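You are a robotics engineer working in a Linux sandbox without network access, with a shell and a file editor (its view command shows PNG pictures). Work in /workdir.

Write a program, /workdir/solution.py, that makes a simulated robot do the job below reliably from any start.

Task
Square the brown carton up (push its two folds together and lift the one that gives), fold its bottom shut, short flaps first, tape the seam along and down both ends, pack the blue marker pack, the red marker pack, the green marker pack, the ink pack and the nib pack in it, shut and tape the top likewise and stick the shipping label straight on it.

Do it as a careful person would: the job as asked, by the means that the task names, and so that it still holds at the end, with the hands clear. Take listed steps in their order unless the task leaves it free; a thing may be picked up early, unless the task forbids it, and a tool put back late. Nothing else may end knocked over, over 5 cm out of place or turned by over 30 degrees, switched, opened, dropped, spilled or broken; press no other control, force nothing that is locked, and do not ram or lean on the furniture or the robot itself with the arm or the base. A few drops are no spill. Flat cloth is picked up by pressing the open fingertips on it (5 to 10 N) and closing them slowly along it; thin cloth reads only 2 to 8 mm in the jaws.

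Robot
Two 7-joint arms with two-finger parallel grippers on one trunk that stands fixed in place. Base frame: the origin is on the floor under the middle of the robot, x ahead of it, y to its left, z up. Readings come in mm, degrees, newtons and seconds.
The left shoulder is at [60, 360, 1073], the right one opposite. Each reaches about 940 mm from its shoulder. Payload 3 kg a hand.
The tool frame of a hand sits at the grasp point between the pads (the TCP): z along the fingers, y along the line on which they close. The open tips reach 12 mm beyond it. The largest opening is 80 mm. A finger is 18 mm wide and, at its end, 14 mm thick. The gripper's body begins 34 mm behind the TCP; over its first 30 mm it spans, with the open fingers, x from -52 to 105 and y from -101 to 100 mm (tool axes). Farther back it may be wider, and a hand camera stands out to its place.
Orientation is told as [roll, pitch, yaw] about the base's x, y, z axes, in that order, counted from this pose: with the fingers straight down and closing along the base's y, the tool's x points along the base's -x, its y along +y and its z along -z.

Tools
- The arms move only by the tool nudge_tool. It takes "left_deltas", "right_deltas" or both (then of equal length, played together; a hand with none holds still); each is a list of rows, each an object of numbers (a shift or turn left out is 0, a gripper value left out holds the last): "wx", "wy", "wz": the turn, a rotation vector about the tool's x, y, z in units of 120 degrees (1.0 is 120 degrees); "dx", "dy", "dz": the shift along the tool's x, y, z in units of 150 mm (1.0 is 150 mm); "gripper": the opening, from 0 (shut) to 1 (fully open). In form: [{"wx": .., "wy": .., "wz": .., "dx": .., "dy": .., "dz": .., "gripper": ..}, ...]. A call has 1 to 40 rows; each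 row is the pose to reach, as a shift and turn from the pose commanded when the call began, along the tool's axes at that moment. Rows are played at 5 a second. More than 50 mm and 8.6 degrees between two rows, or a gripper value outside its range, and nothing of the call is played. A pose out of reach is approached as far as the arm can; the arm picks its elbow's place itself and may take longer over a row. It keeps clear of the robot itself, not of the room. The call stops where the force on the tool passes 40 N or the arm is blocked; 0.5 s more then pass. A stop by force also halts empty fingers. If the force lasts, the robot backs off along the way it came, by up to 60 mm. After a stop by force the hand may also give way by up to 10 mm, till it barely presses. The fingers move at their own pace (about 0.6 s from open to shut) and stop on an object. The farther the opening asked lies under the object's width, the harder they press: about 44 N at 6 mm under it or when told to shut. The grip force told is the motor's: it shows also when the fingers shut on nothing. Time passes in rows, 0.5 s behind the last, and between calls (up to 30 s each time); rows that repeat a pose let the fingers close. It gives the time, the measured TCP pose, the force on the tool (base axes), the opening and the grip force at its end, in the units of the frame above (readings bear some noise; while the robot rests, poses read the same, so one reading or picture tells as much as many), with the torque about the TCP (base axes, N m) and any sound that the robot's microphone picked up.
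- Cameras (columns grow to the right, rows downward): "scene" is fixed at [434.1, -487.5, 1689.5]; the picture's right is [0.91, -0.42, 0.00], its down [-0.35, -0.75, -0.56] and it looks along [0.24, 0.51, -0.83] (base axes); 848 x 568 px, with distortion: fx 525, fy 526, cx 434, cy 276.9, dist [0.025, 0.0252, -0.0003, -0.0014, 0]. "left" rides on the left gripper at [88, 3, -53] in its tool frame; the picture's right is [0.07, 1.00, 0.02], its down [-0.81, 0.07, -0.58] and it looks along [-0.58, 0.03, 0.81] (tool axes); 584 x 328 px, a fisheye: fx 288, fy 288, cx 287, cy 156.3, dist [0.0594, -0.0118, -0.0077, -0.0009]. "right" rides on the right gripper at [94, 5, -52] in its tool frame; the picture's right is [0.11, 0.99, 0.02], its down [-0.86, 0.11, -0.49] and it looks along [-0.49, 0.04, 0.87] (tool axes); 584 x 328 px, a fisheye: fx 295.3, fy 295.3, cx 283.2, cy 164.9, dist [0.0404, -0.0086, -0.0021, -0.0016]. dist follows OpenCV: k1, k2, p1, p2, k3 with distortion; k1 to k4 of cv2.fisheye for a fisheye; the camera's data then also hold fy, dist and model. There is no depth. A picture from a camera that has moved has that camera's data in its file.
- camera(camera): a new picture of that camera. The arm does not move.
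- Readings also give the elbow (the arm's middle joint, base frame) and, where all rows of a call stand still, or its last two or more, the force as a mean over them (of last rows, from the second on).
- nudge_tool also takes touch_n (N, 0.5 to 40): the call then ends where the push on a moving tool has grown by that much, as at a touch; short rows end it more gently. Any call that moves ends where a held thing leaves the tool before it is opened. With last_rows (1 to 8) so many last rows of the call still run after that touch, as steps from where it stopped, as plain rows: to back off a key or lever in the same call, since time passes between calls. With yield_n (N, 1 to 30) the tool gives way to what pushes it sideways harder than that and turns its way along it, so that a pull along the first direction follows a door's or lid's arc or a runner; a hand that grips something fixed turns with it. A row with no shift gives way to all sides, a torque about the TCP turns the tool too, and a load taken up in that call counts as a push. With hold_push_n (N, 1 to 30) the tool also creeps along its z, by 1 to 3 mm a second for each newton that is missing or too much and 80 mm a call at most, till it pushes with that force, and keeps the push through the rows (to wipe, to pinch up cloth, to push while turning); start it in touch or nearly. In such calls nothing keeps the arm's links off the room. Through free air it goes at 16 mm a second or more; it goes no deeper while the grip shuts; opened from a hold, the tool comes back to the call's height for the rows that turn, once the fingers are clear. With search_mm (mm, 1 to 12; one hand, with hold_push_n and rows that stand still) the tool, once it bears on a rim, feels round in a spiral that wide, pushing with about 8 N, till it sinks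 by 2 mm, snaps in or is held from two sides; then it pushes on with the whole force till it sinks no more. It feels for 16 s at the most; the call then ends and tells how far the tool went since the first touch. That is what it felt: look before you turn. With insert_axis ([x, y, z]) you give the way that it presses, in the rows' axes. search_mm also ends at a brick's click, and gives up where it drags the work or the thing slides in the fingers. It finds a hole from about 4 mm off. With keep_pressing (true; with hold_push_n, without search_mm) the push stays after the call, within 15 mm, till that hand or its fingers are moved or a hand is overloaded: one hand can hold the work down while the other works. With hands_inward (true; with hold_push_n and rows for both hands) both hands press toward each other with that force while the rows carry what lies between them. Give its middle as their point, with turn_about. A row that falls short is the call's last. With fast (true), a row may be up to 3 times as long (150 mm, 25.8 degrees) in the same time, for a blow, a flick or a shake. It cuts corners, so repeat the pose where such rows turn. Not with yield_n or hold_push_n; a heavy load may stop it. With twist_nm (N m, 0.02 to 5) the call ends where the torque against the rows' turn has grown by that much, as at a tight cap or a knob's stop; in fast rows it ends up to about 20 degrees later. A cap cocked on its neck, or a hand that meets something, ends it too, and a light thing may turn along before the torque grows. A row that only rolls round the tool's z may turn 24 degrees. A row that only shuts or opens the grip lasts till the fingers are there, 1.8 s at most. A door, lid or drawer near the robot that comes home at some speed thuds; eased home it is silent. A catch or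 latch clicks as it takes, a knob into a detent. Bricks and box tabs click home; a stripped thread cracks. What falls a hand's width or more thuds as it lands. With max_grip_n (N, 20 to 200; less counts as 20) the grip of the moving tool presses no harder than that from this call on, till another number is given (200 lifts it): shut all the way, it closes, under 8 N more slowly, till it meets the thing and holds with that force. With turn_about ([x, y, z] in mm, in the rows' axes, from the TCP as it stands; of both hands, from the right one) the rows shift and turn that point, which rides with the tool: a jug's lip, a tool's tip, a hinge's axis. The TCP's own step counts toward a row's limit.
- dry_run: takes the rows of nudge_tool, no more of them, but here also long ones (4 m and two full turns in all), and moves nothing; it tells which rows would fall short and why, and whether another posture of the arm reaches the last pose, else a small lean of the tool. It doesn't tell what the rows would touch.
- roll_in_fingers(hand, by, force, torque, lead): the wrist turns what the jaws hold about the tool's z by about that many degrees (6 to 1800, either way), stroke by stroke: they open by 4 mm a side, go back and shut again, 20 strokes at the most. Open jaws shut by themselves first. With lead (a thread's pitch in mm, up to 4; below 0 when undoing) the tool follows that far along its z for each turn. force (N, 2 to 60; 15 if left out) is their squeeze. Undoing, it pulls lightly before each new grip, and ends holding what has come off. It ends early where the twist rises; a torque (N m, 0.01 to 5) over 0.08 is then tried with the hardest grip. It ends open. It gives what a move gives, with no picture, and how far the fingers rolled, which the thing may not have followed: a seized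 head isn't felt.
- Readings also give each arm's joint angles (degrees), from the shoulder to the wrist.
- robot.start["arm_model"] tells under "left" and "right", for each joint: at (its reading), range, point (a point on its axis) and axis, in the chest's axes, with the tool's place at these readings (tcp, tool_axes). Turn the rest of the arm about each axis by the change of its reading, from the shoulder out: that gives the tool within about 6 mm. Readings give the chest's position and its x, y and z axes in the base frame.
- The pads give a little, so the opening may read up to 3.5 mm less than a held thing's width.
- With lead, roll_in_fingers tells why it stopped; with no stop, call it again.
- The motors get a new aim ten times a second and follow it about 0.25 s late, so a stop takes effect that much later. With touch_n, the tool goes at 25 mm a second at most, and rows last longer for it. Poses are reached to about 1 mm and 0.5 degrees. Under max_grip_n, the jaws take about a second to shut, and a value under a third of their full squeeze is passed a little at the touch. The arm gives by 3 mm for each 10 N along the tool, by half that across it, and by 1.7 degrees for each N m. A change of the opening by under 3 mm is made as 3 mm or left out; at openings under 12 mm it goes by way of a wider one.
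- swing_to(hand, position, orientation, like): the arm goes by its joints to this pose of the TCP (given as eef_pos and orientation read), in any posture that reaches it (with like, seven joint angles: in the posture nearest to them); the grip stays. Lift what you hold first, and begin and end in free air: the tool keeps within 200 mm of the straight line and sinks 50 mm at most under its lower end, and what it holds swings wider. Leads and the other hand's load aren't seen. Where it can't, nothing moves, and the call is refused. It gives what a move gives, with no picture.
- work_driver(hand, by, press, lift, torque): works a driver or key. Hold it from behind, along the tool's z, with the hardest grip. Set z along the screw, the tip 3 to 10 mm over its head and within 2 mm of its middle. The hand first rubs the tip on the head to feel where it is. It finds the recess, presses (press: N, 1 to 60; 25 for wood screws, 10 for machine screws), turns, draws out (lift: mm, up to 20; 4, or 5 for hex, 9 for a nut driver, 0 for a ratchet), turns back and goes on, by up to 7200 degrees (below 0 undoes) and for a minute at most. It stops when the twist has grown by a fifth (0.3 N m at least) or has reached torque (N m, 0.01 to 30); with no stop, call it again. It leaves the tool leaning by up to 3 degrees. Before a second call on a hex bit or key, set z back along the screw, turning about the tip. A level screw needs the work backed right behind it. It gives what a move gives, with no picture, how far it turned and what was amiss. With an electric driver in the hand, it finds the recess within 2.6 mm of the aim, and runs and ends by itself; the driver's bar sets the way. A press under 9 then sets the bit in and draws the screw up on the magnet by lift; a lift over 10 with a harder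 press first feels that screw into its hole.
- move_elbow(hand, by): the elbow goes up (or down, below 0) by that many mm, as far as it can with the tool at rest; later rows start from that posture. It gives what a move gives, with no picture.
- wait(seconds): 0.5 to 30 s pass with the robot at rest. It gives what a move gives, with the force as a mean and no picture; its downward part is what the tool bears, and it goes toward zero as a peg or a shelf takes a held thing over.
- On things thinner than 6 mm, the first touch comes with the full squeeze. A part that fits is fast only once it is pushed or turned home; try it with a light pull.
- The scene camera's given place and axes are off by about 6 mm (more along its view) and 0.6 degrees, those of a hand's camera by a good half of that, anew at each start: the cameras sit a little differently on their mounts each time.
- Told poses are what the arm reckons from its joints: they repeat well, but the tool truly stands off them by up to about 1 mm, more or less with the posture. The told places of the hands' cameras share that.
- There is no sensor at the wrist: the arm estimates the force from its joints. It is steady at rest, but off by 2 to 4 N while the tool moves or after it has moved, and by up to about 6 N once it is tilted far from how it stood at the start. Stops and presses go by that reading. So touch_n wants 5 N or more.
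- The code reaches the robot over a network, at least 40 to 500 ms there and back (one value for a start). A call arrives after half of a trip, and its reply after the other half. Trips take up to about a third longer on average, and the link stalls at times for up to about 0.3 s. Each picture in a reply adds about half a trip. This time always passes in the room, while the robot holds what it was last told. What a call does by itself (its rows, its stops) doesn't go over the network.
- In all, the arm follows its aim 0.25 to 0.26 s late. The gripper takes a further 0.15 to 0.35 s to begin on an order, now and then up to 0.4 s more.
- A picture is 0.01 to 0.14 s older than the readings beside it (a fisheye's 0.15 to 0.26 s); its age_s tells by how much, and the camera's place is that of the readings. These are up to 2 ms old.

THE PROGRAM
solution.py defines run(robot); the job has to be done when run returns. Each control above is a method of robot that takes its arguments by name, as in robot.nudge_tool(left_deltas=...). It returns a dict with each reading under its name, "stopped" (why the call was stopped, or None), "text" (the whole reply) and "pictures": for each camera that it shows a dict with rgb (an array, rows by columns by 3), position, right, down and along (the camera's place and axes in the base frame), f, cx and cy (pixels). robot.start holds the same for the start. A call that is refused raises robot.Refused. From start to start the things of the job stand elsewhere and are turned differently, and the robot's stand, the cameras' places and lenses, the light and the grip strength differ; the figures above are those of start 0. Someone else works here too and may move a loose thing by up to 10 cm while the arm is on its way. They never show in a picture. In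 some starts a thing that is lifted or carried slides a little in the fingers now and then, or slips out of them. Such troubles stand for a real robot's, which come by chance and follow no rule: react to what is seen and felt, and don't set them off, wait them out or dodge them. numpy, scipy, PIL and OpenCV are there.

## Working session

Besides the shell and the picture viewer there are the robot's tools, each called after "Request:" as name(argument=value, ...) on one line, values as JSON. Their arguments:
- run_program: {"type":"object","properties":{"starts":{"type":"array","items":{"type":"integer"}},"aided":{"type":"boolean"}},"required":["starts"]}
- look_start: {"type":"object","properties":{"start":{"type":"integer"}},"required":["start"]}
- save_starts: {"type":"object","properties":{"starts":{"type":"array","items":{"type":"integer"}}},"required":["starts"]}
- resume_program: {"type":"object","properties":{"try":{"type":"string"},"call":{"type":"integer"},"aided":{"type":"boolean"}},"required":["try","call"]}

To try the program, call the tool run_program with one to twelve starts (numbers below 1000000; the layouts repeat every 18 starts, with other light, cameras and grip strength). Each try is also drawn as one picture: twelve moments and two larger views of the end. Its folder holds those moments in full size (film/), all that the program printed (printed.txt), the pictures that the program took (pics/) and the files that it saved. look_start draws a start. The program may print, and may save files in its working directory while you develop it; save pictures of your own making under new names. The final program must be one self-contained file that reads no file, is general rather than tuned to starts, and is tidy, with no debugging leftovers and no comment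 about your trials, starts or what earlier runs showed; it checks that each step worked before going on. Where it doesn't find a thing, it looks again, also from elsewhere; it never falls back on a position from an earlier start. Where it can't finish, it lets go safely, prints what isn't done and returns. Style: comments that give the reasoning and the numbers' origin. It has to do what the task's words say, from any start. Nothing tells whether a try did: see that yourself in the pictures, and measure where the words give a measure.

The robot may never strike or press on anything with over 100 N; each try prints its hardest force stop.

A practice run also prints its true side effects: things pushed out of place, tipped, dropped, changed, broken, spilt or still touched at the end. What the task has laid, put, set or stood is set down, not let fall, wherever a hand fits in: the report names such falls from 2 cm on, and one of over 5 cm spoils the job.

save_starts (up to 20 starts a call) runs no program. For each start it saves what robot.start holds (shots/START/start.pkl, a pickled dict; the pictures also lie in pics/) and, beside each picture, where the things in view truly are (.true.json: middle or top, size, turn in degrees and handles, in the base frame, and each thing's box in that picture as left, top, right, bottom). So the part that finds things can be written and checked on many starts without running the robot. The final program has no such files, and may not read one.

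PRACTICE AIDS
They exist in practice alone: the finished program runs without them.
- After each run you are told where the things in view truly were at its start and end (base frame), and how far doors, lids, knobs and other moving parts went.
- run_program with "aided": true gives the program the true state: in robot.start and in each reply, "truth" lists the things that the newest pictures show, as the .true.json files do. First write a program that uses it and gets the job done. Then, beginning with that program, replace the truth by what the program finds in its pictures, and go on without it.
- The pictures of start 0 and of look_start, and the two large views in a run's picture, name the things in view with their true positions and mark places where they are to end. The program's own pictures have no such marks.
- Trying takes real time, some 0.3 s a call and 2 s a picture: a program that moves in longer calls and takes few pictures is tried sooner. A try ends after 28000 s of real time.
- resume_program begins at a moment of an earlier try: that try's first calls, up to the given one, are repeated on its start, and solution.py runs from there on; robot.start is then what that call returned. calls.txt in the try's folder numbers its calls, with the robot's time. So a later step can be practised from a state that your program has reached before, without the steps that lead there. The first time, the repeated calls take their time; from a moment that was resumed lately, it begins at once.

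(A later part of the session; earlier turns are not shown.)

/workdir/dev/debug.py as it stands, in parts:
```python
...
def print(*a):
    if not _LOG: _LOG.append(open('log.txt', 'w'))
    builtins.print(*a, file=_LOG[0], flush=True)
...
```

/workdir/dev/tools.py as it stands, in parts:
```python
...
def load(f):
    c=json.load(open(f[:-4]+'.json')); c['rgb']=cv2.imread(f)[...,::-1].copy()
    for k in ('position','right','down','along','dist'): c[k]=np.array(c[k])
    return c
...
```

```bash
cd /workdir/dev; sed -n 380,720p src/50_job.py; cat debug.py; cat build.py
```

```text
                   key=lambda gun: min(room(gun), 16) - 0.02 * norm(place(gun - start)) - 0.03 * abs(yaw(gun) - yaw(start)))

    def grip_gun(self, higher=0):
        grip = self.where['tape gun'] @ at(z=higher) @ GUN_GRIP
        self.arms.move({'right': (at(z=50) @ grip, 56)})
        self.arms.move({'right': grip}, step=10, settle=1)
        if not 16 < self.arms.grip('right', 0) < 27:
            self.let_go('right', 56)
            raise Setback('the fingers missed the tape gun')

    def slide_gun(self, goal):
        """By the fingertips only, which keeps the palm higher than the label's feeder."""
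        self.grip_gun(16)
        self.arms.move({'right': goal @ at(z=16) @ GUN_GRIP}, step=8, turn=3, settle=1)
        self.let_go('right', 56)
        self.where['tape gun'] = goal

    def find_gun(self):
        gun = self.where['tape gun']
        self.travel({'left': (REST['left'], 80), 'right': (gun @ at(-40, 0, 150) @ GUN_GRIP, 80)}, settle=3)
        self.where['tape gun'] = self.locate([self.eyes.shoot('right', self.table)], 'tape gun', gun)
        return self.where['tape gun']

    def take_gun(self):
        self.find_box()
        gun = self.find_gun()
        goal = self.gun_place(self.obstacles('tape gun') + [(self.box, brick(2 * HALF_L, 2 * HALF_W + 10, self.tallest))])
        if goal is not gun:
            self.gun_home = self.gun_home or [gun]
            self.slide_gun(goal)
            gun = self.find_gun()
        self.grip_gun()
        self.arms.move({'right': [gun @ pose for pose in GUN_RISE]}, step=30, settle=1)

    def carry_gun(self, *stops):
        """Through free air. Half way through a turn the wrist is farther out than at either end."""
        legs = itertools.pairwise((self.arms.aim['right'], *stops))
        self.arms.move({'right': [drawn_in('right', blend(*leg, share)) for leg in legs for share in (0.25, 0.5, 0.75, 1)]}, step=30, turn=7)

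    def roll(self, *stops, step=4, twist=0):
        """Each stop: the roller's place along the seam, its height, and the gun's lean."""
        self.arms.move({'right': [self.box @ roller(*stop) @ at(self.gun_slip) @ rz(twist) for stop in stops]}, step=step, turn=4, settle=2)

    def tape_end(self, end, depths, lean):
        """Rolls over an end wall with about 4 N. Tape comes off with a rip every 20 mm; where none is
        heard, the wrist turns on. That prises weak jaws open a little, and then they pass on more force."""
        arms, twist, heights = self.arms, 0, self.hinge - np.array(depths)
        self.roll((end * (ROLLER_AT_END + 5), heights[0], lean), step=12)
        lever, free, rips = place(roller(0, 0, lean))[2] / 1000, arms.torque('right'), arms.heard.count('rip')
        for due, height in enumerate(heights, rips + 1):
            stop = end * (ROLLER_AT_END - 42 * lever), height, lean
            self.roll(stop, twist=twist)
            while arms.heard.count('rip') < due and abs(twist) < 15 and abs((arms.torque('right') - free) @ self.box[:3, 1]) < 6 * lever:
                twist += end
                self.roll(stop, twist=twist)
        return twist

    def tape(self):
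        """Up the far end, along the seam and down the near end. The roller would catch on the carton's
        edges, so it rounds them in the air."""
        arms, box, hinge = self.arms, self.box, self.hinge
        wall, top = ROLLER_AT_END, hinge + CARD / 2 + 12
        self.carry_gun(box @ GUN_ASIDE, box @ at(0, -170) @ roller(wall + 16, 130, 0))
        self.roll((wall + 16, 130, 0), step=30)
        # The left hand shuts the long flaps and holds the carton until the tape does.
        tips = box @ at(0, FLAP * (sin(self.longs[0]) - sin(self.longs[1])) / 2)
        self.travel({'left': (tips @ straddle(hinge, 95), 80)})
        arms.move({'left': tips @ straddle(hinge, 62)}, step=12)
        arms.move({'left': [(box @ straddle(hinge, up), gap) for up, gap in ((58, 50), (43, 34), (28, 30), (13, 30))]}, step=5, settle=2)
        if arms.lag('left')[2] > 12:
            raise Setback('the long flaps did not shut')
        arms.press('left', DOWNWARD, 6, 12)
        self.tape_end(1, (42, 23, 5), -8)
        self.roll((wall, hinge - 2, -8), (wall + 2, top + 4, -8), (wall - 10, top + 14, -4), (100, top + 14, 0))
        arms.press('right', DOWNWARD, 3.7, 25)
        self.gun_slip = place(arms.pose('right') - box @ roller(100, top, 0))[2]
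        self.roll((20, top - 3.7, -5))
        arms.move({'left': [(box @ straddle(hinge, 80), 80), (box @ at(-60, 140) @ straddle(hinge, 100), 0),
                            box @ at(-80, 240, 100) @ hold_top(hinge)]}, step=20)
        self.roll((-102, top - 3.7, -15))
        self.roll((-106, top + 5, -15), (-wall, top + 5, -40), (-wall - 5, top - 3, -75), step=12)
        arms.move({'left': [box @ at(0, 100, 80) @ hold_top(hinge), box @ at(z=5) @ hold_top(hinge)]})
        arms.press('left', DOWNWARD, 8, 25)
        snaps = arms.heard.count('snap')
        twist = self.tape_end(-1, (10, 29, 47), -75)
        for lean in (-52, -47, -44, -41, -38, -35):  # this brings the blade to the wall
            self.roll((5 - wall, hinge - 41, lean), twist=twist)
            if cut := arms.heard.count('snap') > snaps:
                break
        self.roll((-40 - wall, hinge - 41, lean), step=8)
        self.roll((-30 - wall, hinge - 10, -15), step=15)
        if not cut:
            raise Setback('the tape was not cut')

    def put_gun(self):
        """From wherever the taping ended: up off the carton, aside, and down as it was taken up."""
        now, way = self.arms.aim['right'], [self.where['tape gun'] @ pose @ at(self.gun_slip) for pose in GUN_RISE[::-1]]
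        along = place(inv(self.box) @ now)[0]
        clear = at(*self.box[:3, 0] * np.clip(along, -15, 15)) @ now
        self.carry_gun(clear)
        self.rest('left')
        clear = at(z=max(0, self.table + self.hinge + 240 - place(now)[2])) @ clear
        self.carry_gun(clear, at(*-200 * self.box[:3, 1]) @ clear, self.box @ GUN_ASIDE, way[0])
        self.arms.move({'right': way}, step=15, settle=2)
        self.arms.grip('right', 56)
        self.arms.move({'right': at(z=100) @ way[-1]})
        self.gun_slip = 0.0

    def return_gun(self):
        for home in self.gun_home:
            self.find_gun()
            self.slide_gun(home)

    def tape_seam(self):
        try:
            self.take_gun()
            self.tape()
        finally:
            if self.arms.holds('right'):
                self.put_gun()
        self.longs, self.shorts = (90, 90), (90, 90)
        self.find_box()
        lid = self.box @ at(z=self.hinge + CARD / 2)
        self.travel({hand: (lid @ pose, 80) for hand, pose in TAPE_VIEWS.items()}, settle=3)
        if bare_places([self.eyes.shoot(hand, self.table) for hand in SIDE], lid):
            raise Setback('the tape has a gap')

    # -- turning over

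    def tumble(self):
        """Both hands clasp the carton and lay it on its far end, its open top toward the robot."""
        def both(box, gap):
            return {hand: box @ clasp(side, gap) for hand, side in SIDE.items()}

        def turning(tilt, height):
            middle = blend(self.box @ at(-65), at(*place(self.box)) @ at(20), tilt / 90)
            return middle @ at(z=height) @ ry(tilt) @ at(65, 0, -150)

        self.travel({hand: (pose, 36) for hand, pose in both(self.box, 25).items()})
        self.arms.move(both(self.box, -6), step=5, settle=2)  # 6 mm of overlap make about 12 N
        ways = [both(turning(tilt, height), -6) for tilt, height in [(0, 230)] + [(t, 250) for t in range(15, 76, 15)] + [(90, 210)]]
        self.arms.move({hand: [way[hand] for way in ways] for hand in SIDE}, step=15, turn=6)
        lying = turning(90, HALF_L + CARD / 2 + 65)
        self.arms.move(both(lying, -6), step=5, settle=2)
        self.arms.move(both(lying, 25), step=6)
        self.box, self.hinge, self.longs, self.shorts = lying @ at(z=HINGE_BOTTOM + CARD / 2) @ ry(180), HINGE_TOP, (0, 0), (0, 0)

    def stand_upright(self):
        self.find_box()
        self.stand(self.box @ END_PINCH, END_PINCH)

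    # -- packing

    def fold_out(self):
        """The palm is wider than the carton. With the long flaps bent out, it gets 74 mm deeper."""
        self.find_box()
        far = max(SIDE, key=lambda hand: spare_reach(hand, self.box @ fold_out_stroke(hand, 1, 60)))
        sides = {hand: 1 if hand == far else -1 for hand in SIDE}

        def strokes(angles):
            return {hand: [self.box @ fold_out_stroke(hand, side, angle) for angle in angles] for hand, side in sides.items()}

        above = {hand: at(z=45) @ way[0] for hand, way in strokes([-6]).items()}
        self.travel({OTHER[far]: (at(-130) @ above[OTHER[far]], 0)})  # there is no room to turn side by side
        self.travel({far: (above[far], 0)})
        self.arms.move(above)
        self.arms.move(strokes([-6, *range(10, 111, 20)]), step=7, settle=2)
        self.arms.move(strokes([85, 60, 42]), step=10)
        self.longs = (-54, -54)
        self.find_box()
        if max(self.longs) > -30:
            raise Setback('a long flap is still upright')

    def size(self, name):
        return np.array(PACKS[name][1]) * self.scale

    def hindrances(self, *but):
        """What a hand at the packs has to keep off: the other things and the open carton."""
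        return self.obstacles(*but) + [(self.box, brick(2 * HALF_L + 10, 2 * HALF_W, self.tallest)),
                                       (self.box, brick(2 * HALF_L, 2 * (HALF_W + FLAP), 145))]

    def best_grip(self, name, shifting=False, without=None):
        """The hold with the most room, as (room in mm, pose, opening). Room is the least of: the play
        of the open jaws, the distance from other things, and what is left of reach and wrist turn."""
        pack, options = self.where[name], []
        hindrances = self.hindrances(name, without) + [(at(z=-52) @ pack, brick(999, 999, 50))]  # the last is the table
        outward = bearing(place(pack) - SHOULDER['left'])
        for end in (pack, pack @ rz(180)):
            wrist = 160 - abs(wrap(yaw(end) - outward - ELBOW_UP[6]))
            grips = shifting_grips(self.size(name), outward + 180 - yaw(end)) if shifting else packing_poses(name, self.scale)[:1]
            for grip, play in itertools.product(grips, (6, 4, 3, 2, 1)):
                roll = np.arcsin(abs(grip[2, 1]))  # rolled jaws see the pack wider
                pose, gap = end @ grip, (self.size(name)[1] + 24 * np.sin(roll)) / np.cos(roll) + 2 * play
                room = min(play, clearance(hand_points(pose, gap), hindrances), spare_reach('left', pose) - 4, wrist)
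                options.append((room + wrist / 400, pose, gap))
        return max(options, key=lambda option: option[0])

    def find_packs(self):
        names = [name for name in PACKS if name in self.where]
        middle = np.mean([place(self.where[name]) for name in names], axis=0)
        views = [view for heading in (-90, -20) for view in self.look({'left': (rz(heading) @ ry(10) @ DOWN, middle * (0.92, 1, 1), 360)})]
        try:
            self.where.update({name: self.locate(views, name) for name in names})
        except Setback:
            views += self.look_in() + self.watch(0, ['left'])
            self.where.update({name: self.locate(views, name) for name in names})

    def look_in(self):
        return self.look({'left': (rz(-75) @ ry(22) @ DOWN, place(self.box), 400)})

    def in_box(self, pose):
        return all(abs(place(inv(self.box) @ pose)[:2]) < (HALF_L - 20, HALF_W - 10))

    def pick(self, name, shifting=False):
        _, grip, gap = self.best_grip(name, shifting)
        self.travel({'left': (grip @ at(z=-110), 80)}, settle=3)
        self.confirm(name, 'left')
        self.arms.move({'left': (grip @ at(z=-35), gap)}, step=20, settle=1)
        self.arms.move({'left': grip}, step=5, touch_n=10)
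        if abs(self.arms.grip('left', 0, max_grip_n=20) - self.size(name)[1]) > 8 + 10 * shifting:
            raise Setback(f'the fingers missed the {name}')
        self.arms.move({'left': at(z=60) @ grip}, step=12)
        return grip

    def shift_pack(self, name, keep_free):
        """Sets a pack down at the nearest place where the hand can take it as packing needs."""
        start, rim = self.where[name], surface(brick(*self.size(name)))
        hindrances = self.hindrances(name) + keep_free
        grip = packing_poses(name, self.scale)[0]
        grip = max((start @ grip, start @ rz(180) @ grip), key=lambda pose: pose[1, 0])

        def merit(shift):
            points = apply(shift @ start, rim)
            room = min(clearance(points, hindrances) - 14, self.on_table(points) - 10, spare_reach('left', shift @ grip) - 15,
                       clearance(hand_points(shift @ grip, 70), hindrances))
            return min(room, 12) - 0.01 * norm(place(shift))

        shift = max((at(x, y) for x in range(-360, 121, 20) for y in range(-160, 161, 20) if place(start)[1] + y < 520), key=merit)
        grip = self.pick(name, shifting=True)
        self.arms.move({'left': at(z=60) @ shift @ grip}, step=20)
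        self.arms.move({'left': shift @ grip}, step=10, settle=1)
        self.arms.grip('left', self.arms.gap('left') + 12)
        self.where[name] = shift @ start

    def free_pack(self, name):
        """Shifts a pack that cannot be taken as it lies, or else the neighbour that keeps the hand from it."""
        def room(pack, without=None):
            return self.best_grip(pack, True, without)[0]

        gains = {other: min(room(other), room(name, other), 3.5) - 1 for other in PACKS if other in self.where and other != name}
        if gains and max(gains.values()) > room(name):
            self.shift_pack(max(gains, key=gains.get), [(self.where[name], brick(*self.size(name) + (0, 160, 0)))])
        else:
            self.shift_pack(name, [])

    def stow(self, name):
        for attempt in range(4):
            self.find_packs()
            if self.in_box(self.where[name]):
                return
            if attempt == 3 or self.best_grip(name)[0] > 2.5:
                break
            self.free_pack(name)
        self.pick(name)
        entry, berth = (self.box @ pose for pose in packing_poses(name, self.scale)[1:])
        self.travel({'left': (at(z=80) @ entry, None)}, hang=40)
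        self.arms.move({'left': [entry, at(z=30) @ berth]}, step=10)
        self.arms.move({'left': at(z=12) @ berth}, step=4)
        self.arms.move({'left': berth}, step=4, settle=1)
        self.arms.grip('left', self.size(name)[1] + 4, max_grip_n=200)
        self.arms.move({'left': at(z=40) @ berth}, step=6)

    def pack(self, name):
        self.find_box()
        self.rest('right')
        self.stow(name)
        if not self.in_box(self.locate(self.look_in(), name, self.box)):
            raise Setback(f'the {name} is not in the carton')
        del self.where[name]

    # -- labelling

    def label_place(self):
        """Along the middle of one long flap, as the leaflet shows it."""
        return self.box @ at(0, -34, self.hinge)

    def take_label(self):
        views = [view for heading in (0, 90) for view in self.look({'right': (rz(heading) @ DOWN, place(self.where['label']), 320)})]
        label = self.where['label'] = self.locate(views, 'label')
        self.travel({'left': (REST['left'], 80), 'right': (label @ at(-35) @ LABEL_PINCH, 40)})
        self.arms.move({'right': label @ LABEL_PINCH}, step=5, settle=1)
        self.arms.grip('right', 0)
        self.arms.move({'right': label @ at(z=100) @ LABEL_PINCH}, step=6, settle=2)
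        if showing([self.eyes.shoot('right', self.table)], 'white', label, LABEL) > 0:
            raise Setback('the label stayed on its feeder')

    def lay_label(self):
        """The hanging end lands first; the hand draws back as it comes down, so that the label lies
        stretched. It lets go just before the palm would meet the carton's edge."""
        self.find_box()
        self.take_label()
        arms, goal = self.arms, self.label_place()
        self.travel({'right': (goal @ at(18, 0, 85) @ LABEL_PINCH, None)}, hang=40)
        arms.move({'right': [goal @ at(ahead, 0, up) @ LABEL_PINCH for ahead, up in ((15, 68), (10, 48), (5, 28), (0, 11))]}, step=4, settle=1)
        arms.grip('right', 8)
        arms.move({'right': arms.aim['right'] @ at(z=-30)}, step=3)

    def find_label(self):
        goal = self.label_place()
        (x, y, heading), match = fit(self.watch(self.hinge), 'white', lambda x, y, heading: [apply(goal @ at(x, y) @ rz(heading), LABEL)],
                                     np.zeros(3), np.array([8, 8, 4]))
        if match < 0.35:
            raise Setback('the label is not on the carton')
        return goal @ at(x, y) @ rz(heading)

    def press_label(self):
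        arms, label = self.arms, self.find_label()
        self.travel({'right': (label @ at(38, 0, 25) @ DOWN, 30)})
        for along in (38, 0, -38):
            arms.move({'right': [label @ at(along, 0, 25) @ DOWN, label @ at(along, 0, 8) @ DOWN]}, step=8, settle=2)
            arms.press('right', DOWNWARD, 5, 20)
            arms.move({'right': label @ at(along, 0, 25) @ DOWN})
        if abs(yaw(inv(self.box) @ self.find_label())) > 5:
            print('the label is not straight')


def run(robot):
    Job(robot).work()


# ======================= DEV HARNESS (not in the final program) =======================
import builtins, pickle, base64, sys, time, traceback
np.set_printoptions(precision=1, suppress=True, linewidth=200)
_LOG = []
def print(*a):
    if not _LOG: _LOG.append(open('log.txt', 'w'))
    builtins.print(*a, file=_LOG[0], flush=True)
def _I(a): return str([int(round(float(v))) for v in a]).replace(' ', '')
def _F(a): return str([round(float(v), 1) for v in a]).replace(' ', '')
class Spy:
    def __init__(s, robot, n):
        s.r, s.n, s.start, s.Refused, s.truth, s.fresh = robot, n, robot.start, robot.Refused, {}, []
        s.trace = open('trace.txt', 'w'); s.shots = open('shots.pkl', 'wb'); s.job = None; s.step = s.heard = ''
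        s.note(robot.start)
    def note(s, rep):
        tr = rep.get('truth')
        if tr:
            if isinstance(tr, dict): tr = tr.get('things', tr)
            if isinstance(tr, dict): tr = [x for v in tr.values() for x in (v['things'] if isinstance(v, dict) else v)]
            s.fresh = tr
            for x in tr: s.truth[x['name']] = x
    def carton(s):
        T = {x['name']: x for x in s.fresh}; o = ''
        c = T.get('brown carton')
        if c: o += f" c={_I(c['centre'])},{c['yaw']:.0f},{c['tilt']}"
        for n, x in sorted(T.items()):
            if 'now' in x and abs(x['now']) > 1.5 and not ('back wall' in n and 'brown carton left wall' in T):
                o += ' ' + ''.join(w[0] for w in n.split()[2:4]) + f"={x['now']:.0f}"
        return o
    def packs(s):
        o = ''; c = [x for x in s.fresh if x['name'] == 'brown carton inside']
        B = s.job.box
        for x in s.fresh:
            if x['name'].endswith(' pack'):
                p = apply(inv(B), x['centre'])
                if abs(p[0]) < 120 and abs(p[1]) < 90: o += f" {x['name'][0]}{_I(np.r_[p, wrap(x['yaw'] - yaw(B), 180), x.get('tilt', 0), x['foot_top_z'][1] - s.job.table])}"
        return o
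    def label(s):
        return ''.join(f" lab{_I(np.r_[apply(inv(s.job.box), x['centre']), wrap(x['yaw'] + 90 - yaw(s.job.box), 180), x.get('tilt', 0), np.array(x['foot_top_z']) - s.job.table])}" for x in s.fresh if x['name'] == 'shipping label')
    def __getattr__(s, name):
        def call(**kw):
            f = sys._getframe(1); where = []
            while f:
                if isinstance(f.f_locals.get('self'), Job): where.append(f'{f.f_code.co_name}:{f.f_lineno}')
                f = f.f_back
            s.n += 1
            try: rep = getattr(s.r, name)(**kw); s.note(rep)
            except s.Refused as e:
                print('  REFUSED', s.n, name, where[:3], str(e)[:60]); s.n -= 1; raise
            line = f"{s.n} {'<'.join(where[:2])}"
            if name == 'camera':
                p = dict(rep['pictures'][kw['camera']]); p['png'] = cv2.imencode('.png', p.pop('rgb'))[1]
                pickle.dump(dict(n=s.n, step=s.step, where=where, hand=kw['camera'], pic=p, truth=s.fresh, gap=s.job.arms.gap(kw['camera']) if kw['camera'] in SIDE else 0), s.shots); s.shots.flush()
                line += ' cam ' + kw['camera']
            elif name == 'dry_run':
                line += ' dry ' + rep['text'][:200].replace('\n', '|')
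            else:
                for h in SIDE:
                    F = rep[h + '_wrist_force']
                    if h + '_deltas' in kw:
                        d = kw[h + '_deltas'][-1]
                        aim = apply(s.job.arms.aim[h], np.array([d['dx'], d['dy'], d['dz']]) * 150)
                        line += f" {h[0].upper()}{_I(aim - (0, 0, getattr(s.job, 'table', 0)))} e{_F(rep[h + '_eef_pos'] - aim)} F{_I(F)} g{rep[h + '_finger_gap']:.1f} T{_F(rep[h + '_torque'])} q{_I(rep[h + '_joint angles'])}"
                    elif name == 'swing_to' and kw['hand'] == h:
                        line += f" {h[0].upper()}{_I(np.array(kw['position']) - (0, 0, s.job.table))} swing e{_F(np.array(rep[h + '_eef_pos']) - kw['position'])} F{_I(F)} t{rep['t'] - s.job.arms.reply['t']:.1f} q{_I(rep[h + '_joint angles'])}"
                        if abs(np.array(rep[h + '_joint angles']) - kw['like']).max() > 40: print('  unlike', s.n, where[1], _I(rep[h + '_joint angles']), _I(kw['like']))
                    elif norm(F) > 7: line += f" {h[0]}F{_I(F)}"
                line += s.carton() if 'tap' not in s.step else s.carton()[:22]
                g = [x for x in s.fresh if x['name'] == 'red tape gun']
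                if g and 18 < rep['right_finger_gap'] < 32 and 'tap' in s.step:
                    ro, pi, he = rep['right_orientation']; G = inv(at(*rep['right_eef_pos']) @ rz(he) @ ry(pi) @ rx(ro) @ DOWN @ inv(GUN_GRIP))
                    line += ' G' + _I(apply(G, g[0]['centre']) - (0, 0, 29)) + _I(apply(G, g[0]['handles'][0]) - (-94, -17, 29))
                if 'packing' in s.step: line += s.packs()
                if 'label' in s.step: line += s.label()
                s.heard += ''.join(w[0] for l in rep['text'].split('\n') if l.startswith('heard') for w in l.split()[1:]) + ('|' if 'heard' in rep['text'] else '')
                extra = [l for l in rep['text'].split('\n') if not l.startswith(('left_', 'right_', 'chest', 't:', 'left joints allow', 'right joints allow', 'hardest press'))]
                odd = [l for l in extra if not l.startswith('heard')]
                if odd: print('  NOTE', s.n, where[:2], odd[0][:150])
                if extra or rep['stopped']: line += f" !! {rep['stopped'] or ''} " + '|'.join(extra)[:260]
            builtins.print(line, file=s.trace, flush=True)
            return rep
        return call
def run(robot):
    global SPY
    n, first, state = RESUME if RESUME else (0, 0, None)
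    SPY = Spy(robot, n)
    if state:
        job = Job.__new__(Job); d = pickle.loads(base64.b64decode(state))
        job.longs = job.shorts = (0, 0); job.__dict__.update(d['job']); job.arms = Arms.__new__(Arms); job.eyes = Eyes.__new__(Eyes)
        job.arms.__dict__.update(d['arms'], robot=SPY); job.eyes.__dict__.update(d['eyes'], robot=SPY, arms=job.arms)
    else:
        job = Job(SPY)
    SPY.job = job; t0 = time.time()
    strip = lambda o: {k: v for k, v in o.__dict__.items() if k not in ('robot', 'arms', 'eyes', 'steps')}
    def save(i):
        a = strip(job.arms); a['reply'] = {k: v for k, v in a['reply'].items() if k not in ('pictures', 'truth')}
        pickle.dump((SPY.n, dict(job=strip(job), arms=a, eyes=strip(job.eyes))), open(f'state{i}.pkl', 'wb'))
    job.__dict__.setdefault('gun_home', []); job.__dict__.setdefault('gun_slip', 0.0); job.arms.__dict__.setdefault('heard', [])
    def wrap_step(i, name, step):
        tries = []
        def go():
            if not tries: save(i)
            tries.append(1); SPY.step = name; print('==', i, name, f'call={SPY.n} t={job.arms.reply["t"]:.0f} real={time.time() - t0:.0f}' + SPY.carton())
            try: step()
            except (Setback, SPY.Refused) as e:
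                print('SETBACK', i, SPY.n, str(e)[:200])
                if STOP: raise SystemError
                raise
            finally:
                if SPY.heard: print('  heard', SPY.heard); SPY.heard = ''
            save(i + 1)
        return name, go
    todo = [wrap_step(i, *x) for i, x in enumerate(job.steps())][first:LAST]
    job.steps = lambda: todo
    try:
        job.work()
        print(f'== end call={SPY.n} t={job.arms.reply["t"]:.0f} real={time.time() - t0:.0f}' + SPY.label() + SPY.carton())
        if 'extra' in globals(): extra(job)
    except Exception as e:
        print('FAILED', SPY.n, repr(e), '' if isinstance(e, (Setback, SystemError)) else traceback.format_exc()[-900:])
_fit = fit
def fit(*a):
    global MATCH
    r = _fit(*a); MATCH = round(float(r[1]), 2); return r
_locate = Job.locate
def _truth_pose(name, near):
    key = {'flat carton': 'brown carton', 'tape gun': 'red tape gun', 'label': 'shipping label'}.get(name, name)
    if 'marker' in name: c = [x for x in SPY.fresh if x['name'] == 'marker pack']
    else: c = [SPY.truth[key]] if key in SPY.truth else []
    if not c: return None
    x = min(c, key=lambda x: norm(np.array(x['centre']) - place(near)))
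    T = at(*x['centre'][:2], x['foot_top_z'][0]) @ rz(x['yaw'] + (90 if name in ('flat carton', 'label') else 0))
    return T @ at(0, -75) if name == 'flat carton' else T
def _loc(self, views, name, *a, **k):
    P = _locate(self, views, name, *a, **k); T = _truth_pose(name, P)
    print(f'  {name}:', _I(np.r_[place(P)[:2], yaw(P)]), f'm{MATCH}', sys._getframe(1).f_code.co_name, '' if T is None else 'err ' + _F(np.r_[place(P) - place(T), wrap(yaw(P) - yaw(T), 180)]))
    return P
Job.locate = _loc

def _truth_box(job):
    T = {x['name']: x for x in SPY.fresh}; c = T.get('brown carton')
    if not c: return ''
    e = -apply(inv(job.box), c['centre']); e[1] -= np.sign(e[1]) * HALF_W; e[2] += job.hinge - 52
    return 'err ' + _F(np.r_[e, wrap(yaw(job.box) - c['yaw'], 180)])
_find = Job.find_box
def _fb(self, *a, **k):
    old = self.box; r = _find(self, *a, **k)
    print('  box:', _I(np.r_[place(self.box)[:2], yaw(self.box)]), 'moved', _I(np.r_[place(inv(old) @ self.box)[:2], yaw(inv(old) @ self.box)]), _I(self.longs), f'm{MATCH}', _truth_box(self), SPY.carton().split(' ', 2)[-1].replace('=90', ''), SPY.packs())
    return r
Job.find_box = _fb
#!/usr/bin/env python3
"""build.py final | build.py [last=N] [from=RUN:STEP] [x=extra.py]"""
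import sys, glob, pickle, base64, py_compile
o = dict(a.split('=') for a in sys.argv[1:] if '=' in a)
src = ''.join(open(f).read() for f in sorted(glob.glob('/workdir/dev/src/*.py')))
open('/workdir/dev/sol.py', 'w').write(src)
if 'final' not in sys.argv:
    res = None
    if 'from' in o:
        r, i = o['from'].split(':'); r, _, sn = r.partition('.'); d = glob.glob(f'/workdir/runs/{int(r):03d}_start{sn or chr(42)}')[0]
        n, st = pickle.load(open(f'{d}/state{i}.pkl', 'rb'))
        if 'model' not in st['arms']:
            import numpy as np
            s0 = pickle.load(open('/workdir/shots/6/start.pkl', 'rb')); st['arms']['model'] = s0['arm_model']; st['arms']['first'] = {}
            for h in ('left', 'right'):
                T = np.diag([-1., 1, -1, 1]); T[:3, 3] = s0[h + '_eef_pos']; st['arms']['first'][h] = T
        res = (n, int(o.get('as', i)), base64.b64encode(pickle.dumps(st)).decode())
        print('resume', d.split('/')[-1], 'call', n)
    src += open('/workdir/dev/debug.py').read() + f"\nRESUME = {res!r}\nLAST = {o.get('last', 99)}\nSTOP = {o.get('stop', 0)}\n"
    if 'x' in o: src += open('/workdir/dev/' + o['x']).read()
open('/workdir/solution.py', 'w').write(src)
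py_compile.compile('/workdir/solution.py', doraise=True)
```

```bash
cd /workdir/dev; python3 build.py from=79.115:6 last=7 stop=1; python3 smoke.py | tail -3; cat f.sh; cat G.sh; cat t.sh
```

```text
resume 079_start115 call 134
== end call=194 t=0 real=1
#!/bin/bash
# f.sh [run] [pattern]: failures of a multi-start run
r=${1:-$(ls /workdir/runs | sort -V | tail -1 | cut -d_ -f1)}
for d in /workdir/runs/${r}_*; do n=${d##*start}; echo "### $n (L$((n%18))) $(grep '^==' $d/log.txt | tail -1 | cut -c1-62)"; grep -E "FAILED|SETBACK|NOTE|not done|${2:-zzz}" $d/log.txt | grep -v "hardest press" | sed -E 's/; the commanded pose is now the measured one//; s/, approached as far as the arm can//; s/^(not done: [^,]*),.*/\1/' | head -${N:-7} | cut -c1-${W:-170}
done; true
#!/bin/bash
# G.sh run.start [first last]: gun lines
r=${1%%.*}; s=${1##*.}
awk -v a=${2:-0} -v b=${3:-9999} '$1>=a && $1<=b' /workdir/runs/$(printf %03d $r)_start$s/trace.txt | grep ' R\[.* G\[' | sed -E 's/^([0-9]+) [a-z_]*:[0-9]*<([a-z_]{4}).* R(\[[^]]*\]) (e\[[^]]*\]) (F\[[^]]*\]) (g[0-9.]*) T\[[^,]*,([^,]*),[^]]*\] q.*(G\[[^]]*\]\[[^]]*\])/\1 \2 \4 \6 \7 \8/; s/!!  heard://'
#!/bin/bash
# t.sh run.start first last [keep: q T c]: trace lines
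r=${1%%.*}; s=${1##*.}; d=$(ls -d /workdir/runs/$(printf %03d $r)_start$s); k=${4:-x}
awk -v a=$2 -v b=$3 '$1>=a && $1<=b' $d/trace.txt | grep -v ' cam ' | sed -E "s/ (bb|fb|lb|rb|lw|rw|bw)=90//g; s/<[a-z_<>]*:[0-9]+//; s/hardest press.*N//; s/ G\[.*\]\[[^]]*\]//" | { [[ $k == *q* ]] && cat || sed -E 's/ q\[[^]]*\]//g'; } | { [[ $k == *T* ]] && cat || sed -E 's/ T\[[^]]*\]//g'; } | { [[ $k == *c* ]] && cat || sed -E 's/ c=[^!]*//'; } | cut -c1-${W:-220}
```

Request:
resume_program(try="079_start115", call=134, aided=true)

```text
start 115: the program ran to its end; ended at 414 s after 40 calls; force stops 0; side effects: order gun is still touched; picture: runs/082_start115/film.png
truly, at the start (base frame, mm): brown carton middle [632.0, 143.0, 746.0], turned -90.0 degrees; marker pack middle [700.0, 346.0, 754.0], turned -96.0 degrees; brown carton inside top [588.0, 143.0, 823.0], turned -90.0 degrees; marker pack middle [783.0, 331.0, 754.0], turned 99.0 degrees; marker pack middle [598.0, 386.0, 754.0], turned 112.0 degrees; ink pack middle [895.0, 289.0, 763.0], turned -88.0 degrees; nib pack middle [840.0, 429.0, 763.0], turned -94.0 degrees; shipping label middle [726.0, -420.0, 819.0], turned -119.0 degrees; brown carton back bottom flap middle [544.0, -7.0, 755.0], turned to 0.0 degrees (shut 90.0, open 0.0); brown carton left bottom flap middle [547.0, 178.0, 752.0], turned to 0.0 degrees (shut 90.0, open 0.0); brown carton back wall middle [633.0, -7.0, 755.0], turned to 178.0 degrees (shut 90.0, open 0.0); brown carton front bottom flap middle [544.0, 143.0, 746.0], turned to 0.0 degrees (shut 90.0, open 0.0); brown carton left wall middle [632.0, 178.0, 752.0], turned to 2.0 degrees (shut 90.0, open 0.0)
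truly, at the end (base frame, mm): brown carton middle [618.0, -23.0, 871.0], turned -15.0 degrees; marker pack middle [700.0, 346.0, 754.0], turned -96.0 degrees; marker pack middle [783.0, 331.0, 754.0], turned 99.0 degrees; marker pack middle [598.0, 386.0, 754.0], turned 112.0 degrees; ink pack middle [895.0, 289.0, 763.0], turned -88.0 degrees; nib pack middle [840.0, 429.0, 763.0], turned -94.0 degrees; shipping label middle [726.0, -420.0, 819.0], turned -119.0 degrees; red tape gun middle [411.0, 115.0, 1029.0], turned -16.0 degrees; brown carton left wall middle [531.0, 80.0, 871.0], turned to 89.9 degrees (shut 90.0, open 0.0); brown carton left bottom flap middle [567.0, 70.0, 917.0], turned to 90.0 degrees (shut 90.0, open 0.0); brown carton back wall middle [659.0, 125.0, 871.0], turned to 90.1 degrees (shut 90.0, open 0.0); brown carton back bottom flap middle [649.0, 88.0, 921.0], turned to 90.3 degrees (shut 90.0, open 0.0); brown carton left top flap middle [531.0, 80.0, 786.0], turned to 0.0 degrees (shut 90.0, open 0.0); brown carton front bottom flap middle [628.0, 13.0, 921.0], turned to 90.3 degrees (shut 90.0, open 0.0); brown carton back top flap middle [659.0, 124.0, 782.0], turned to 1.3 degrees (shut 90.0, open 0.0); brown carton right bottom flap middle [709.0, 31.0, 917.0], turned to 90.0 degrees (shut 90.0, open 0.0)
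truly, parts that move: brown carton back bottom flap turns from 90 (shut) to 0 (open) degrees: 0 at the start, 0 to 90.3 on the way, 90.3 at the end; brown carton left bottom flap turns from 90 (shut) to 0 (open) degrees: 0 at the start, 0 to 90 on the way, 90 at the end; brown carton back wall turns from 90 (shut) to 0 (open) degrees: 178 at the start, 90.1 to 178 on the way, 90.1 at the end; brown carton front bottom flap turns from 90 (shut) to 0 (open) degrees: 0 at the start, 0 to 90.3 on the way, 90.3 at the end; brown carton left wall turns from 90 (shut) to 0 (open) degrees: 2 at the start, 2 to 89.9 on the way, 89.9 at the end; brown carton right bottom flap turns from 90 (shut) to 0 (open) degrees: 85.9 at the start, 85.8 to 90 on the way, 90 at the end; brown carton right wall turns from 90 (shut) to 0 (open) degrees: 89.3 at the start, 89.3 to 89.9 on the way, 89.9 at the end; brown carton back top flap turns from 90 (shut) to 0 (open) degrees: 1.5 at the start, 1.3 to 1.5 on the way, 1.3 at the end
```

```bash
cd /workdir/dev; cat ../runs/082_start115/log.txt | cut -c1-200; ./t.sh 82.115 145 175 Tc
```

```text
== 6 taping the bottom call=134 t=309 real=0 c=[618,-24,871],-15,90 bb=33 fb=42 lb=87 lw=89 rb=86 rw=89
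  box: [640,50,-15] moved [0,0,0] [43,34] m0.95 err [1.8,0.2,-0.5,-0.4] bb=33 fb=42 lb=87 lw=89 rb=86 
  tape gun: [771,-240,-27] m0.92 find_gun err [-2.9,1.1,1.5,-0.6]
  NOTE 173 ['roll:1102', 'tape:1141'] right hand out of reach, approached as far as the arm can: row 20 (row 20: joint 5 at its end (1 is at the shoulder); short by 13.0 mm and 3.0 degrees
  NOTE 174 ['carry_gun:1098', 'put_gun:1160'] right hand out of reach, approached as far as the arm can: row 2 (row 2: joint 5 at its end (1 is at the shoulder); short by 4.0 mm and 0.0 degrees)
SETBACK 6 174 the arm stopped (out of reach)
  heard r|r|r|r|rrrr|rrrrrrr|
FAILED 174 SystemError() 
145 grip_gun:1065 R[725,-236,81] e[0.4,-0.3,0.0] F[-2,0,0] g56.0 T[-0.1,-0.1,0.1] c=[618,-24,871],-15,9
146 grip_gun:1066 R[725,-236,31] e[0.5,0.2,-0.4] F[-2,1,0] g56.0 T[-0.1,-0.1,0.3] c=[618,-24,871],-15,9
147 grip_gun:1067 R[725,-236,31] e[0.4,0.1,-0.3] F[-1,1,0] g22.0 T[-0.1,0.1,0.4] c=[618,-24,871],-15,9
148 take_gun:1093 R[623,-185,272] e[-0.1,0.1,-0.3] F[-1,0,-4] g22.0 T[0.0,0.4,0.1] c=[618,-24,871],-15,9
149 carry_gun:1098 R[763,-163,314] e[0.2,0.5,-0.2] F[-1,1,-3] g22.0 T[0.0,0.3,-0.1] c=[618,-24,871],-15,9
150 roll:1102 R[809,1,315] e[0.3,0.6,-0.4] F[0,-1,-5] g22.0 T[0.2,0.2,0.1] c=[618,-24,871],-15,9
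151 travel:762 L[564,76,326] swing e[0.3,-0.3,-0.3] F[0,0,1] t2.9 c=[618,-24,871],-15,9
152 travel:766 L[564,76,272] e[0.3,-0.4,0.4] F[0,1,2] g80.0 T[0.0,0.2,-0.1] c=[618,-24,871],-15,9
153 tape:1128 L[564,76,239] e[0.1,0.2,0.3] F[-1,1,2] g80.0 T[-0.1,-0.0,0.0] c=[618,-24,871],-15,9
154 tape:1129 L[563,71,190] e[0.3,-0.7,4.4] F[0,0,11] g28.7 T[0.0,0.1,0.1] c=[618,-24,871],-15,9
155 tape:1132 L[563,71,188] e[0.4,-0.7,4.2] F[0,0,13] g28.7 T[0.1,0.1,0.0] c=[618,-24,871],-15,9
156 tape:1132 L[563,71,187] e[0.4,-0.7,5.8] F[-1,0,15] g28.7 T[0.2,0.2,-0.0] c=[618,-24,871],-15,9
157 roll:1102 lF[-1,0,15] R[773,11,322] e[-0.1,0.2,-0.2] F[0,1,-4] g22.0 T[0.1,0.3,0.0] c=[618,-24,871],-15,9
158 roll:1102 lF[-1,0,15] R[761,15,322] e[1.4,-0.6,-0.2] F[2,-1,-4] g22.0 T[0.0,-0.2,-0.0] c=[618,-24,871],-15,9
159 roll:1102 lF[-1,0,15] R[761,15,322] e[1.3,-0.9,0.2] F[4,-1,-3] g22.3 T[-0.2,-0.2,0.0] c=[618,-24,871],-15,9
160 roll:1102 lF[-1,0,15] R[761,15,322] e[1.3,-1.0,-0.1] F[5,0,-2] g22.3 T[-0.2,-0.3,0.0] c=[618,-24,871],-15,9
161 roll:1102 lF[-1,0,15] R[761,15,322] e[1.1,-1.0,0.2] F[4,-1,-3] g22.9 T[-0.1,-0.3,-0.1] c=[618,-24,871],-15,9 !!  heard: rip
162 roll:1102 lF[-1,1,15] R[761,15,341] e[0.9,-0.8,-0.5] F[3,-1,-5] g22.9 T[0.0,-0.3,-0.1] c=[618,-24,871],-15,9 !!  heard: rip
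163 roll:1102 lF[-1,1,15] R[761,15,359] e[0.4,-0.6,-0.0] F[3,-2,-5] g22.9 T[0.0,-0.3,-0.1] c=[618,-24,871],-15,9
164 roll:1102 lF[-1,1,15] R[761,15,359] e[0.9,-0.8,-0.1] F[4,-1,-5] g22.9 T[-0.1,-0.3,-0.0] c=[618,-24,871],-15,9 !!  heard: rip
165 roll:1102 lF[-1,0,15] R[768,12,389] e[-0.0,0.2,-0.0] F[0,0,-4] g22.0 T[0.2,0.3,0.0] c=[618,-24,871],-15,9
166 tape:1135 lF[-1,0,15] R[768,12,386] e[0.7,-0.2,-0.1] F[0,1,-2] g22.0 T[-0.1,0.4,0.1] c=[618,-24,871],-15,9
167 tape:1135 lF[-1,0,15] R[768,12,382] e[0.2,0.0,-0.5] F[0,0,-2] g22.0 T[-0.1,0.4,0.2] c=[618,-24,871],-15,9
168 tape:1135 lF[0,0,14] R[768,12,378] e[-0.3,-0.2,3.1] F[1,0,6] g22.0 T[-0.1,0.5,0.1] c=[618,-24,871],-15,9 !!  heard: rip
169 roll:1102 lF[0,0,15] R[675,39,379] e[0.5,-0.3,3.6] F[2,-1,5] g22.0 T[0.1,0.3,0.0] c=[618,-24,871],-15,9 !!  heard: rip, rip, rip, rip
170 tape:1138 L[659,344,291] e[-0.1,-0.4,-0.1] F[-2,-1,1] g0.0 T[0.1,-0.3,-0.0] c=[618,-23,871],-15,9
171 roll:1102 R[525,80,379] e[1.1,-0.7,3.5] F[2,0,4] g22.0 T[0.2,0.1,0.1] c=[618,-23,871],-15,9 !!  heard: rip, rip, rip, rip, rip, rip, rip
172 roll:1102 R[525,80,379] e[1.0,-0.7,3.5] F[2,0,4] g22.0 T[0.2,0.1,0.1] c=[618,-23,871],-15,9
173 roll:1102 R[346,130,269] e[16.4,-5.3,16.0] F[2,-1,-3] g22.0 T[0.2,0.5,0.2] c=[618,-23,871],-15,9 !!  right hand out of reach, approached as far as the arm can: row 20 (row 20: joint 5 at its end (1 is at the shoulder
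174 carry_gun:1098 R[347,129,285] e[11.9,-3.1,0.8] F[2,0,-2] g22.0 T[0.1,0.5,0.1] c=[618,-23,871],-15,9 !!  right hand out of reach, approached as far as the arm can: row 2 (row 2: joint 5 at its end (1 is at the shoulde
```

```bash
cd /workdir/dev; ./t.sh 82.115 169 174 q | cut -c1-150; for r in 79.109 79.113 79.111 79.121 78.105 77.103 77.93; do echo $r; d=../runs/0${r%%.*}_start${r##*.}; grep -n 'snap' $d/trace.txt | sed -E 's/ c=.*//' | cut -c1-170; done; python3 -c "
import pickle; s=pickle.load(open('/workdir/shots/6/start.pkl','rb')); print(s['arm_model']['right']['range'])"
```

```text
169 roll:1102 lF[0,0,15] R[675,39,379] e[0.5,-0.3,3.6] F[2,-1,5] g22.0 q[12,19,14,105,105,48,48]!!  heard: rip, rip, rip, rip
170 tape:1138 L[659,344,291] e[-0.1,-0.4,-0.1] F[-2,-1,1] g0.0 q[11,15,-16,104,24,70,-31]
171 roll:1102 R[525,80,379] e[1.1,-0.7,3.5] F[2,0,4] g22.0 q[17,1,20,126,125,43,25]!!  heard: rip, rip, rip, rip, rip, rip, rip
172 roll:1102 R[525,80,379] e[1.0,-0.7,3.5] F[2,0,4] g22.0 q[17,1,20,126,125,43,25]
173 roll:1102 R[346,130,269] e[16.4,-5.3,16.0] F[2,-1,-3] g22.0 q[53,-1,2,145,164,52,-59]!!  right hand out of reach, approached as far as the arm can
174 carry_gun:1098 R[347,129,285] e[11.9,-3.1,0.8] F[2,0,-2] g22.0 q[53,-1,2,145,164,52,-59]!!  right hand out of reach, approached as far as the arm 
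79.109
194:194 roll:1098<tape:1145 lF[1,1,14] R[440,-1,282] e[-0.9,0.4,0.1] F[0,-2,-1] g25.7 T[-0.2,0.8,0.1] q[17,-6,17,152,139,60,-30]
79.113
79.111
191:191 roll:1098<tape:1145 lF[0,0,14] R[462,118,302] e[-1.8,0.9,-0.0] F[-4,1,-5] g22.1 T[0.2,0.9,0.2] q[29,7,16,133,146,47,-21]
79.121
206:206 roll:1098<tape:1145 lF[4,-1,10] R[463,77,300] e[-2.5,0.7,-0.1] F[-4,3,-2] g22.0 T[-0.3,0.8,0.0] q[32,3,10,139,143,51,-18]
78.105
297:537 roll:1098<tape:1145 lF[2,-1,12] R[442,-41,226] e[-1.6,-0.1,-0.1] F[-6,0,-5] g22.0 T[0.6,0.5,-0.2] q[10,2,17,155,132,67,-24]
77.103
205:205 roll:1086<tape:1132 lF[0,-1,14] R[472,67,301] e[-1.8,1.8,0.5] F[-9,-3,-6] g22.1 T[0.3,0.7,0.2] q[31,3,9,139,140,51,-17]
77.93
[[-164.0, 164.0], [-99.0, 99.0], [-164.0, 164.0], [6.0, 174.0], [-164.0, 164.0], [-33.0, 179.0], [-209.0, 119.0]]
```

```bash
cd /workdir/dev; for d in ../runs/07[5-9]_*; do l=$(grep -E 'pinch:[0-9]+<stand:' $d/trace.txt | sed -n '1p;3p' | sed -E 's/^([0-9]+) [^ ]* (R\[[^]]*\]).*(q\[[^]]*\]) c=[^ ]*\],([-0-9]*),.*/\1 \2 \3 \4/' | tr '\n' ' '); [ -n "$l" ] && echo "${d##*/} $l"; done; cat plan.py | head -70; cat off.py
```

```text
075_start103 76 R[555,-8,153] q[39,29,7,134,-142,78,76] -82 215 R[581,10,226] q[45,23,2,128,-130,71,67] 90 
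075_start105 66 R[519,-157,153] q[23,20,13,153,-145,86,82] -90 196 R[549,-98,226] q[36,11,4,145,-136,73,73] 90 
075_start93 67 R[626,29,154] q[52,37,-9,117,-139,66,77] -83 211 R[580,64,226] q[27,30,26,121,-131,78,58] 90 
075_start98 66 R[602,69,153] q[43,40,9,111,-123,78,63] -95 195 R[583,60,226] q[32,28,19,121,-130,75,60] 90 
077_start103 94 R[552,-4,153] q[37,29,10,133,-140,79,75] -84 244 R[577,12,226] q[46,23,2,128,-129,71,67] 89 
077_start105 81 R[520,-158,153] q[23,20,13,153,-146,86,82] -90 216 R[548,-98,226] q[36,11,5,146,-138,73,74] 90 
077_start93 81 R[626,30,154] q[52,37,-10,117,-140,66,78] -82 
079_start109 80 R[550,-83,154] q[41,29,8,132,-112,86,70] -111 
079_start111 80 R[627,26,153] q[51,37,-9,117,-140,66,78] -82 230 R[570,64,226] q[34,28,19,122,-128,77,60] 89 
079_start113 94 R[590,-6,154] q[54,32,-7,124,-124,73,72] -96 
079_start115 80 R[536,12,154] q[42,29,10,131,-129,80,71] -90 
079_start121 95 R[550,0,154] q[39,30,9,132,-138,79,74] -84 245 R[568,20,226] q[46,23,3,128,-128,72,66] 90 
"""mock run of dev/sol.py on true layouts: least spare reach / clearance per step"""
import sys, pickle, json, numpy as np, cv2
import sol as S
from sol import *
from lay import things
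def layout(n):
    T = things(n); st = pickle.load(open(f'/workdir/shots/{n}/start.pkl', 'rb')); z = min(x['foot_top_z'][0] for x in T if 'foot_top_z' in x)
    p = st['pictures']['scene']; v = View.__new__(View); v.rgb = p['rgb'].astype(np.float32); v.pose = camera_pose(p); v.clear = np.ones(v.rgb.shape[:2], np.float32)
    def px(P):
        q = apply(inv(v.pose), P); r = q[..., :2] / q[..., 2:]; r2 = (r ** 2).sum(-1, keepdims=True)
        return r * (1 + p['dist'][0] * r2 + p['dist'][1] * r2 ** 2) * p['f'] + (p['cx'], p['cy'])
    v.pixels = px; v.balance(z); W = {}
    for x in T:
        if 'yaw' not in x or 'centre' not in x: continue
        P = at(*x['centre'][:2], z) @ rz(x['yaw']); nm = x['name']
        if nm == 'marker pack': nm = ['red', 'green', 'blue'][v.sample(v.rgb, apply(P, sheet(range(-50, 50, 5), range(-15, 15, 3), 20))).mean((0, 1)).argmax()] + ' marker pack'
        if nm in PACKS: W[nm] = P
        if nm == 'brown carton': W['flat carton'] = P @ rz(90) @ at(0, -75)
        if nm == 'red tape gun': W['tape gun'] = P
        if nm == 'shipping label': W['label'] = P @ rz(90) @ at(z=75)
    return st, z, W, NE([v], z)
NE = near_edge
def stack():
    f = sys._getframe(1); o = []
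    while f:
        if isinstance(f.f_locals.get('self'), Job): o.append(f)
        f = f.f_back
    return o
class R:
    class Refused(Exception): pass
    def __init__(s, st): s.start = st; s.r = dict(st); s.r['text'] = 'heard: rip, snap'; s.r['stopped'] = None; s.p = {h: at(*st[h + '_eef_pos']) @ DOWN for h in SIDE}; s.low = {}; s.near = {}
    def put(s, h, P):
        s.p[h] = P; s.r[h + '_eef_pos'] = list(place(P)); s.r[h + '_orientation'] = list(Rotation.from_matrix((P @ DOWN)[:3, :3]).as_euler('xyz', degrees=True))
    def check(s, h, P, gap):
        fs = stack(); names = [f.f_code.co_name for f in fs]; job = fs[0].f_locals['self']; key = h[0] + ':' + f'{names[0]}{fs[0].f_lineno}' + ('<' + names[1] if names[0] in ('travel', 'roll', 'let_go', 'pinch') else '')
        s.low[key] = min(s.low.get(key, 999), spare_reach(h, P))
        but = ['tape gun'] * any('gun' in n or n == 'tape' for n in names) + [f.f_locals['name'] for f in fs if 'name' in f.f_locals] + ['label'] * ('take_label' in names)
        if job.where: s.near[key] = min(s.near.get(key, 999), clearance(hand_points(P, gap), job.obstacles(*but)))
    def nudge_tool(s, **k):
        fs = stack(); names = [f.f_code.co_name for f in fs]; w = next((f.f_locals['self'].size(f.f_locals['name'])[1] for f in fs if f.f_code.co_name == 'pick'), 0)
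        for h in SIDE:
            if h + '_deltas' in k:
                for d in k[h + '_deltas']:
                    if 'gripper' in d:
                        held = w or (3.2 if 'pinch' in names else 22 if 'grip_gun' in names else 0)
                        s.r[h + '_finger_gap'] = max(80 * d['gripper'], held); s.r[h + '_grip_force'] = 40 * (d['gripper'] == 0)
                    P = s.p[h] @ at(d['dx'] * 150, d['dy'] * 150, d['dz'] * 150) @ turned([d[c] * 120 for c in ('wx', 'wy', 'wz')]); s.check(h, P, s.r[h + '_finger_gap'])
                s.put(h, P)
        return dict(s.r)
    def swing_to(s, hand, position, orientation, like):
        P = at(*position); P[:3, :3] = Rotation.from_euler('xyz', orientation, degrees=True).as_matrix(); s.put(hand, P @ DOWN); s.r[hand + '_joint angles'] = like; return dict(s.r)
    def camera(s, camera): return dict(s.r)
S.fit = lambda v, c, shape, g, sp: (np.r_[0, 0, SC] if sp[-1] == 0.04 else g, 0.9)
S.mount_errors = lambda *a: {h: at() for h in SIDE}; S.near_edge = lambda *a: E; S.bare_places = lambda *a: 0; S.showing = lambda *a: -1
S.Eyes.shoot = lambda s, h, t: type('V', (), dict(hand=h, pose=at()))
def locate(job, views, n, around=None):
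    if sys._getframe(1).f_code.co_name == 'pack': return job.box
    return job.where.get(n, job.box if n == 'flat carton' and job.box is not None else W[n])
S.Job.locate = locate; S.Arms.press = lambda s, h, d, k, m: s.move({h: at(z=-10 * (m == 25)) @ s.aim[h]}); S.Job.meet_end = lambda s, e, h, l: (s.roll((e * 131, h, l)), e * 115)[1]
_sp = Job.shift_pack; S.Job.shift_pack = lambda s, n, k: (SH.append(n[0]), _sp(s, n, k))
for n in map(int, sys.argv[1:]):
    st, z, W, E = layout(n); SC = max(x['size'][0] for x in things(n) if x['name'] == 'marker pack') / 150; SH = []
    r = R(st); j = Job(r); j.table = z
    try: j.work()
    except KeyError as e: print(n, 'missing', e); continue
    print(n, f'edge {place(E)[0]:.0f},{yaw(E):.0f} box {place(j.box)[:2].round()} shifts {"".join(SH)} slid {len(j.gun_home)} REACH', {k: round(v) for k, v in r.low.items() if v < 12}, 'NEAR', {k: round(v) for k, v in r.near.items() if v < 5}, flush=True)
"""offline helpers: views of a run"""
import sys; sys.path.insert(0,'/workdir/dev')
from sol import *
import pickle, glob, json, time
from tools import hcat, vcat
np.set_printoptions(precision=1, suppress=True, linewidth=200)
def rundir(r):
    r, _, sn = str(r).partition('.'); return glob.glob(f'/workdir/runs/{int(r):03d}_start{sn or chr(42)}')[0]
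def shots(r):
    out=[]
    with open(rundir(r)+'/shots.pkl','rb') as f:
        while True:
            try: out.append(pickle.load(f))
            except EOFError: return out
def state(r,i=None):
    fs=sorted(glob.glob(rundir(r)+'/state*.pkl'),key=lambda f:int(f.split('state')[-1][:-4]))
    return pickle.load(open(fs[-1] if i is None else rundir(r)+f'/state{i}.pkl','rb'))[1]
def mkview(s,st,table=None,raw=False):
    p=dict(s['pic']); p['rgb']=cv2.imdecode(p['png'],1); h=s['hand']
    v=View(h,p,camera_pose(p)@inv(st['eyes']['mount'][h]),s['gap'])
    if not raw: v.pose=v.pose@st['eyes']['error'][h]
    v.balance(table or st['job']['table']); v.s=s
    return v
def show(v,parts=(),col=(0,255,255),s=1):
    im=np.clip(v.rgb[...,::-1]*70,0,255).astype(np.uint8); im=cv2.resize(im,None,fx=s,fy=s,interpolation=cv2.INTER_CUBIC if s>1 else cv2.INTER_AREA)
    for p in parts:
        q=apply(inv(v.pose),p); h=cv2.convexHull((q[:,:2]/q[:,2:]).astype(np.float32),returnPoints=False)[:,0]
        P=np.vstack([np.linspace(p[a],p[b],12) for a,b in zip(h,np.roll(h,-1))])
        cv2.polylines(im,[np.round(((v.pixels(P)+.5)*s-.5)*16).astype(np.int32)],True,col,1,cv2.LINE_AA,4)
    return im
def ev(v,c,s=1): return cv2.resize(cv2.cvtColor(((v.evidence(c)+1)*127).astype(np.uint8),cv2.COLOR_GRAY2BGR),None,fx=s,fy=s,interpolation=cv2.INTER_AREA)
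def out(ims,cols): cv2.imwrite('/workdir/tmp/m.png',vcat([hcat(ims[i:i+cols]) for i in range(0,len(ims),cols)]))
class FakeRobot:
    start=pickle.load(open('/workdir/shots/6/start.pkl','rb'))
```

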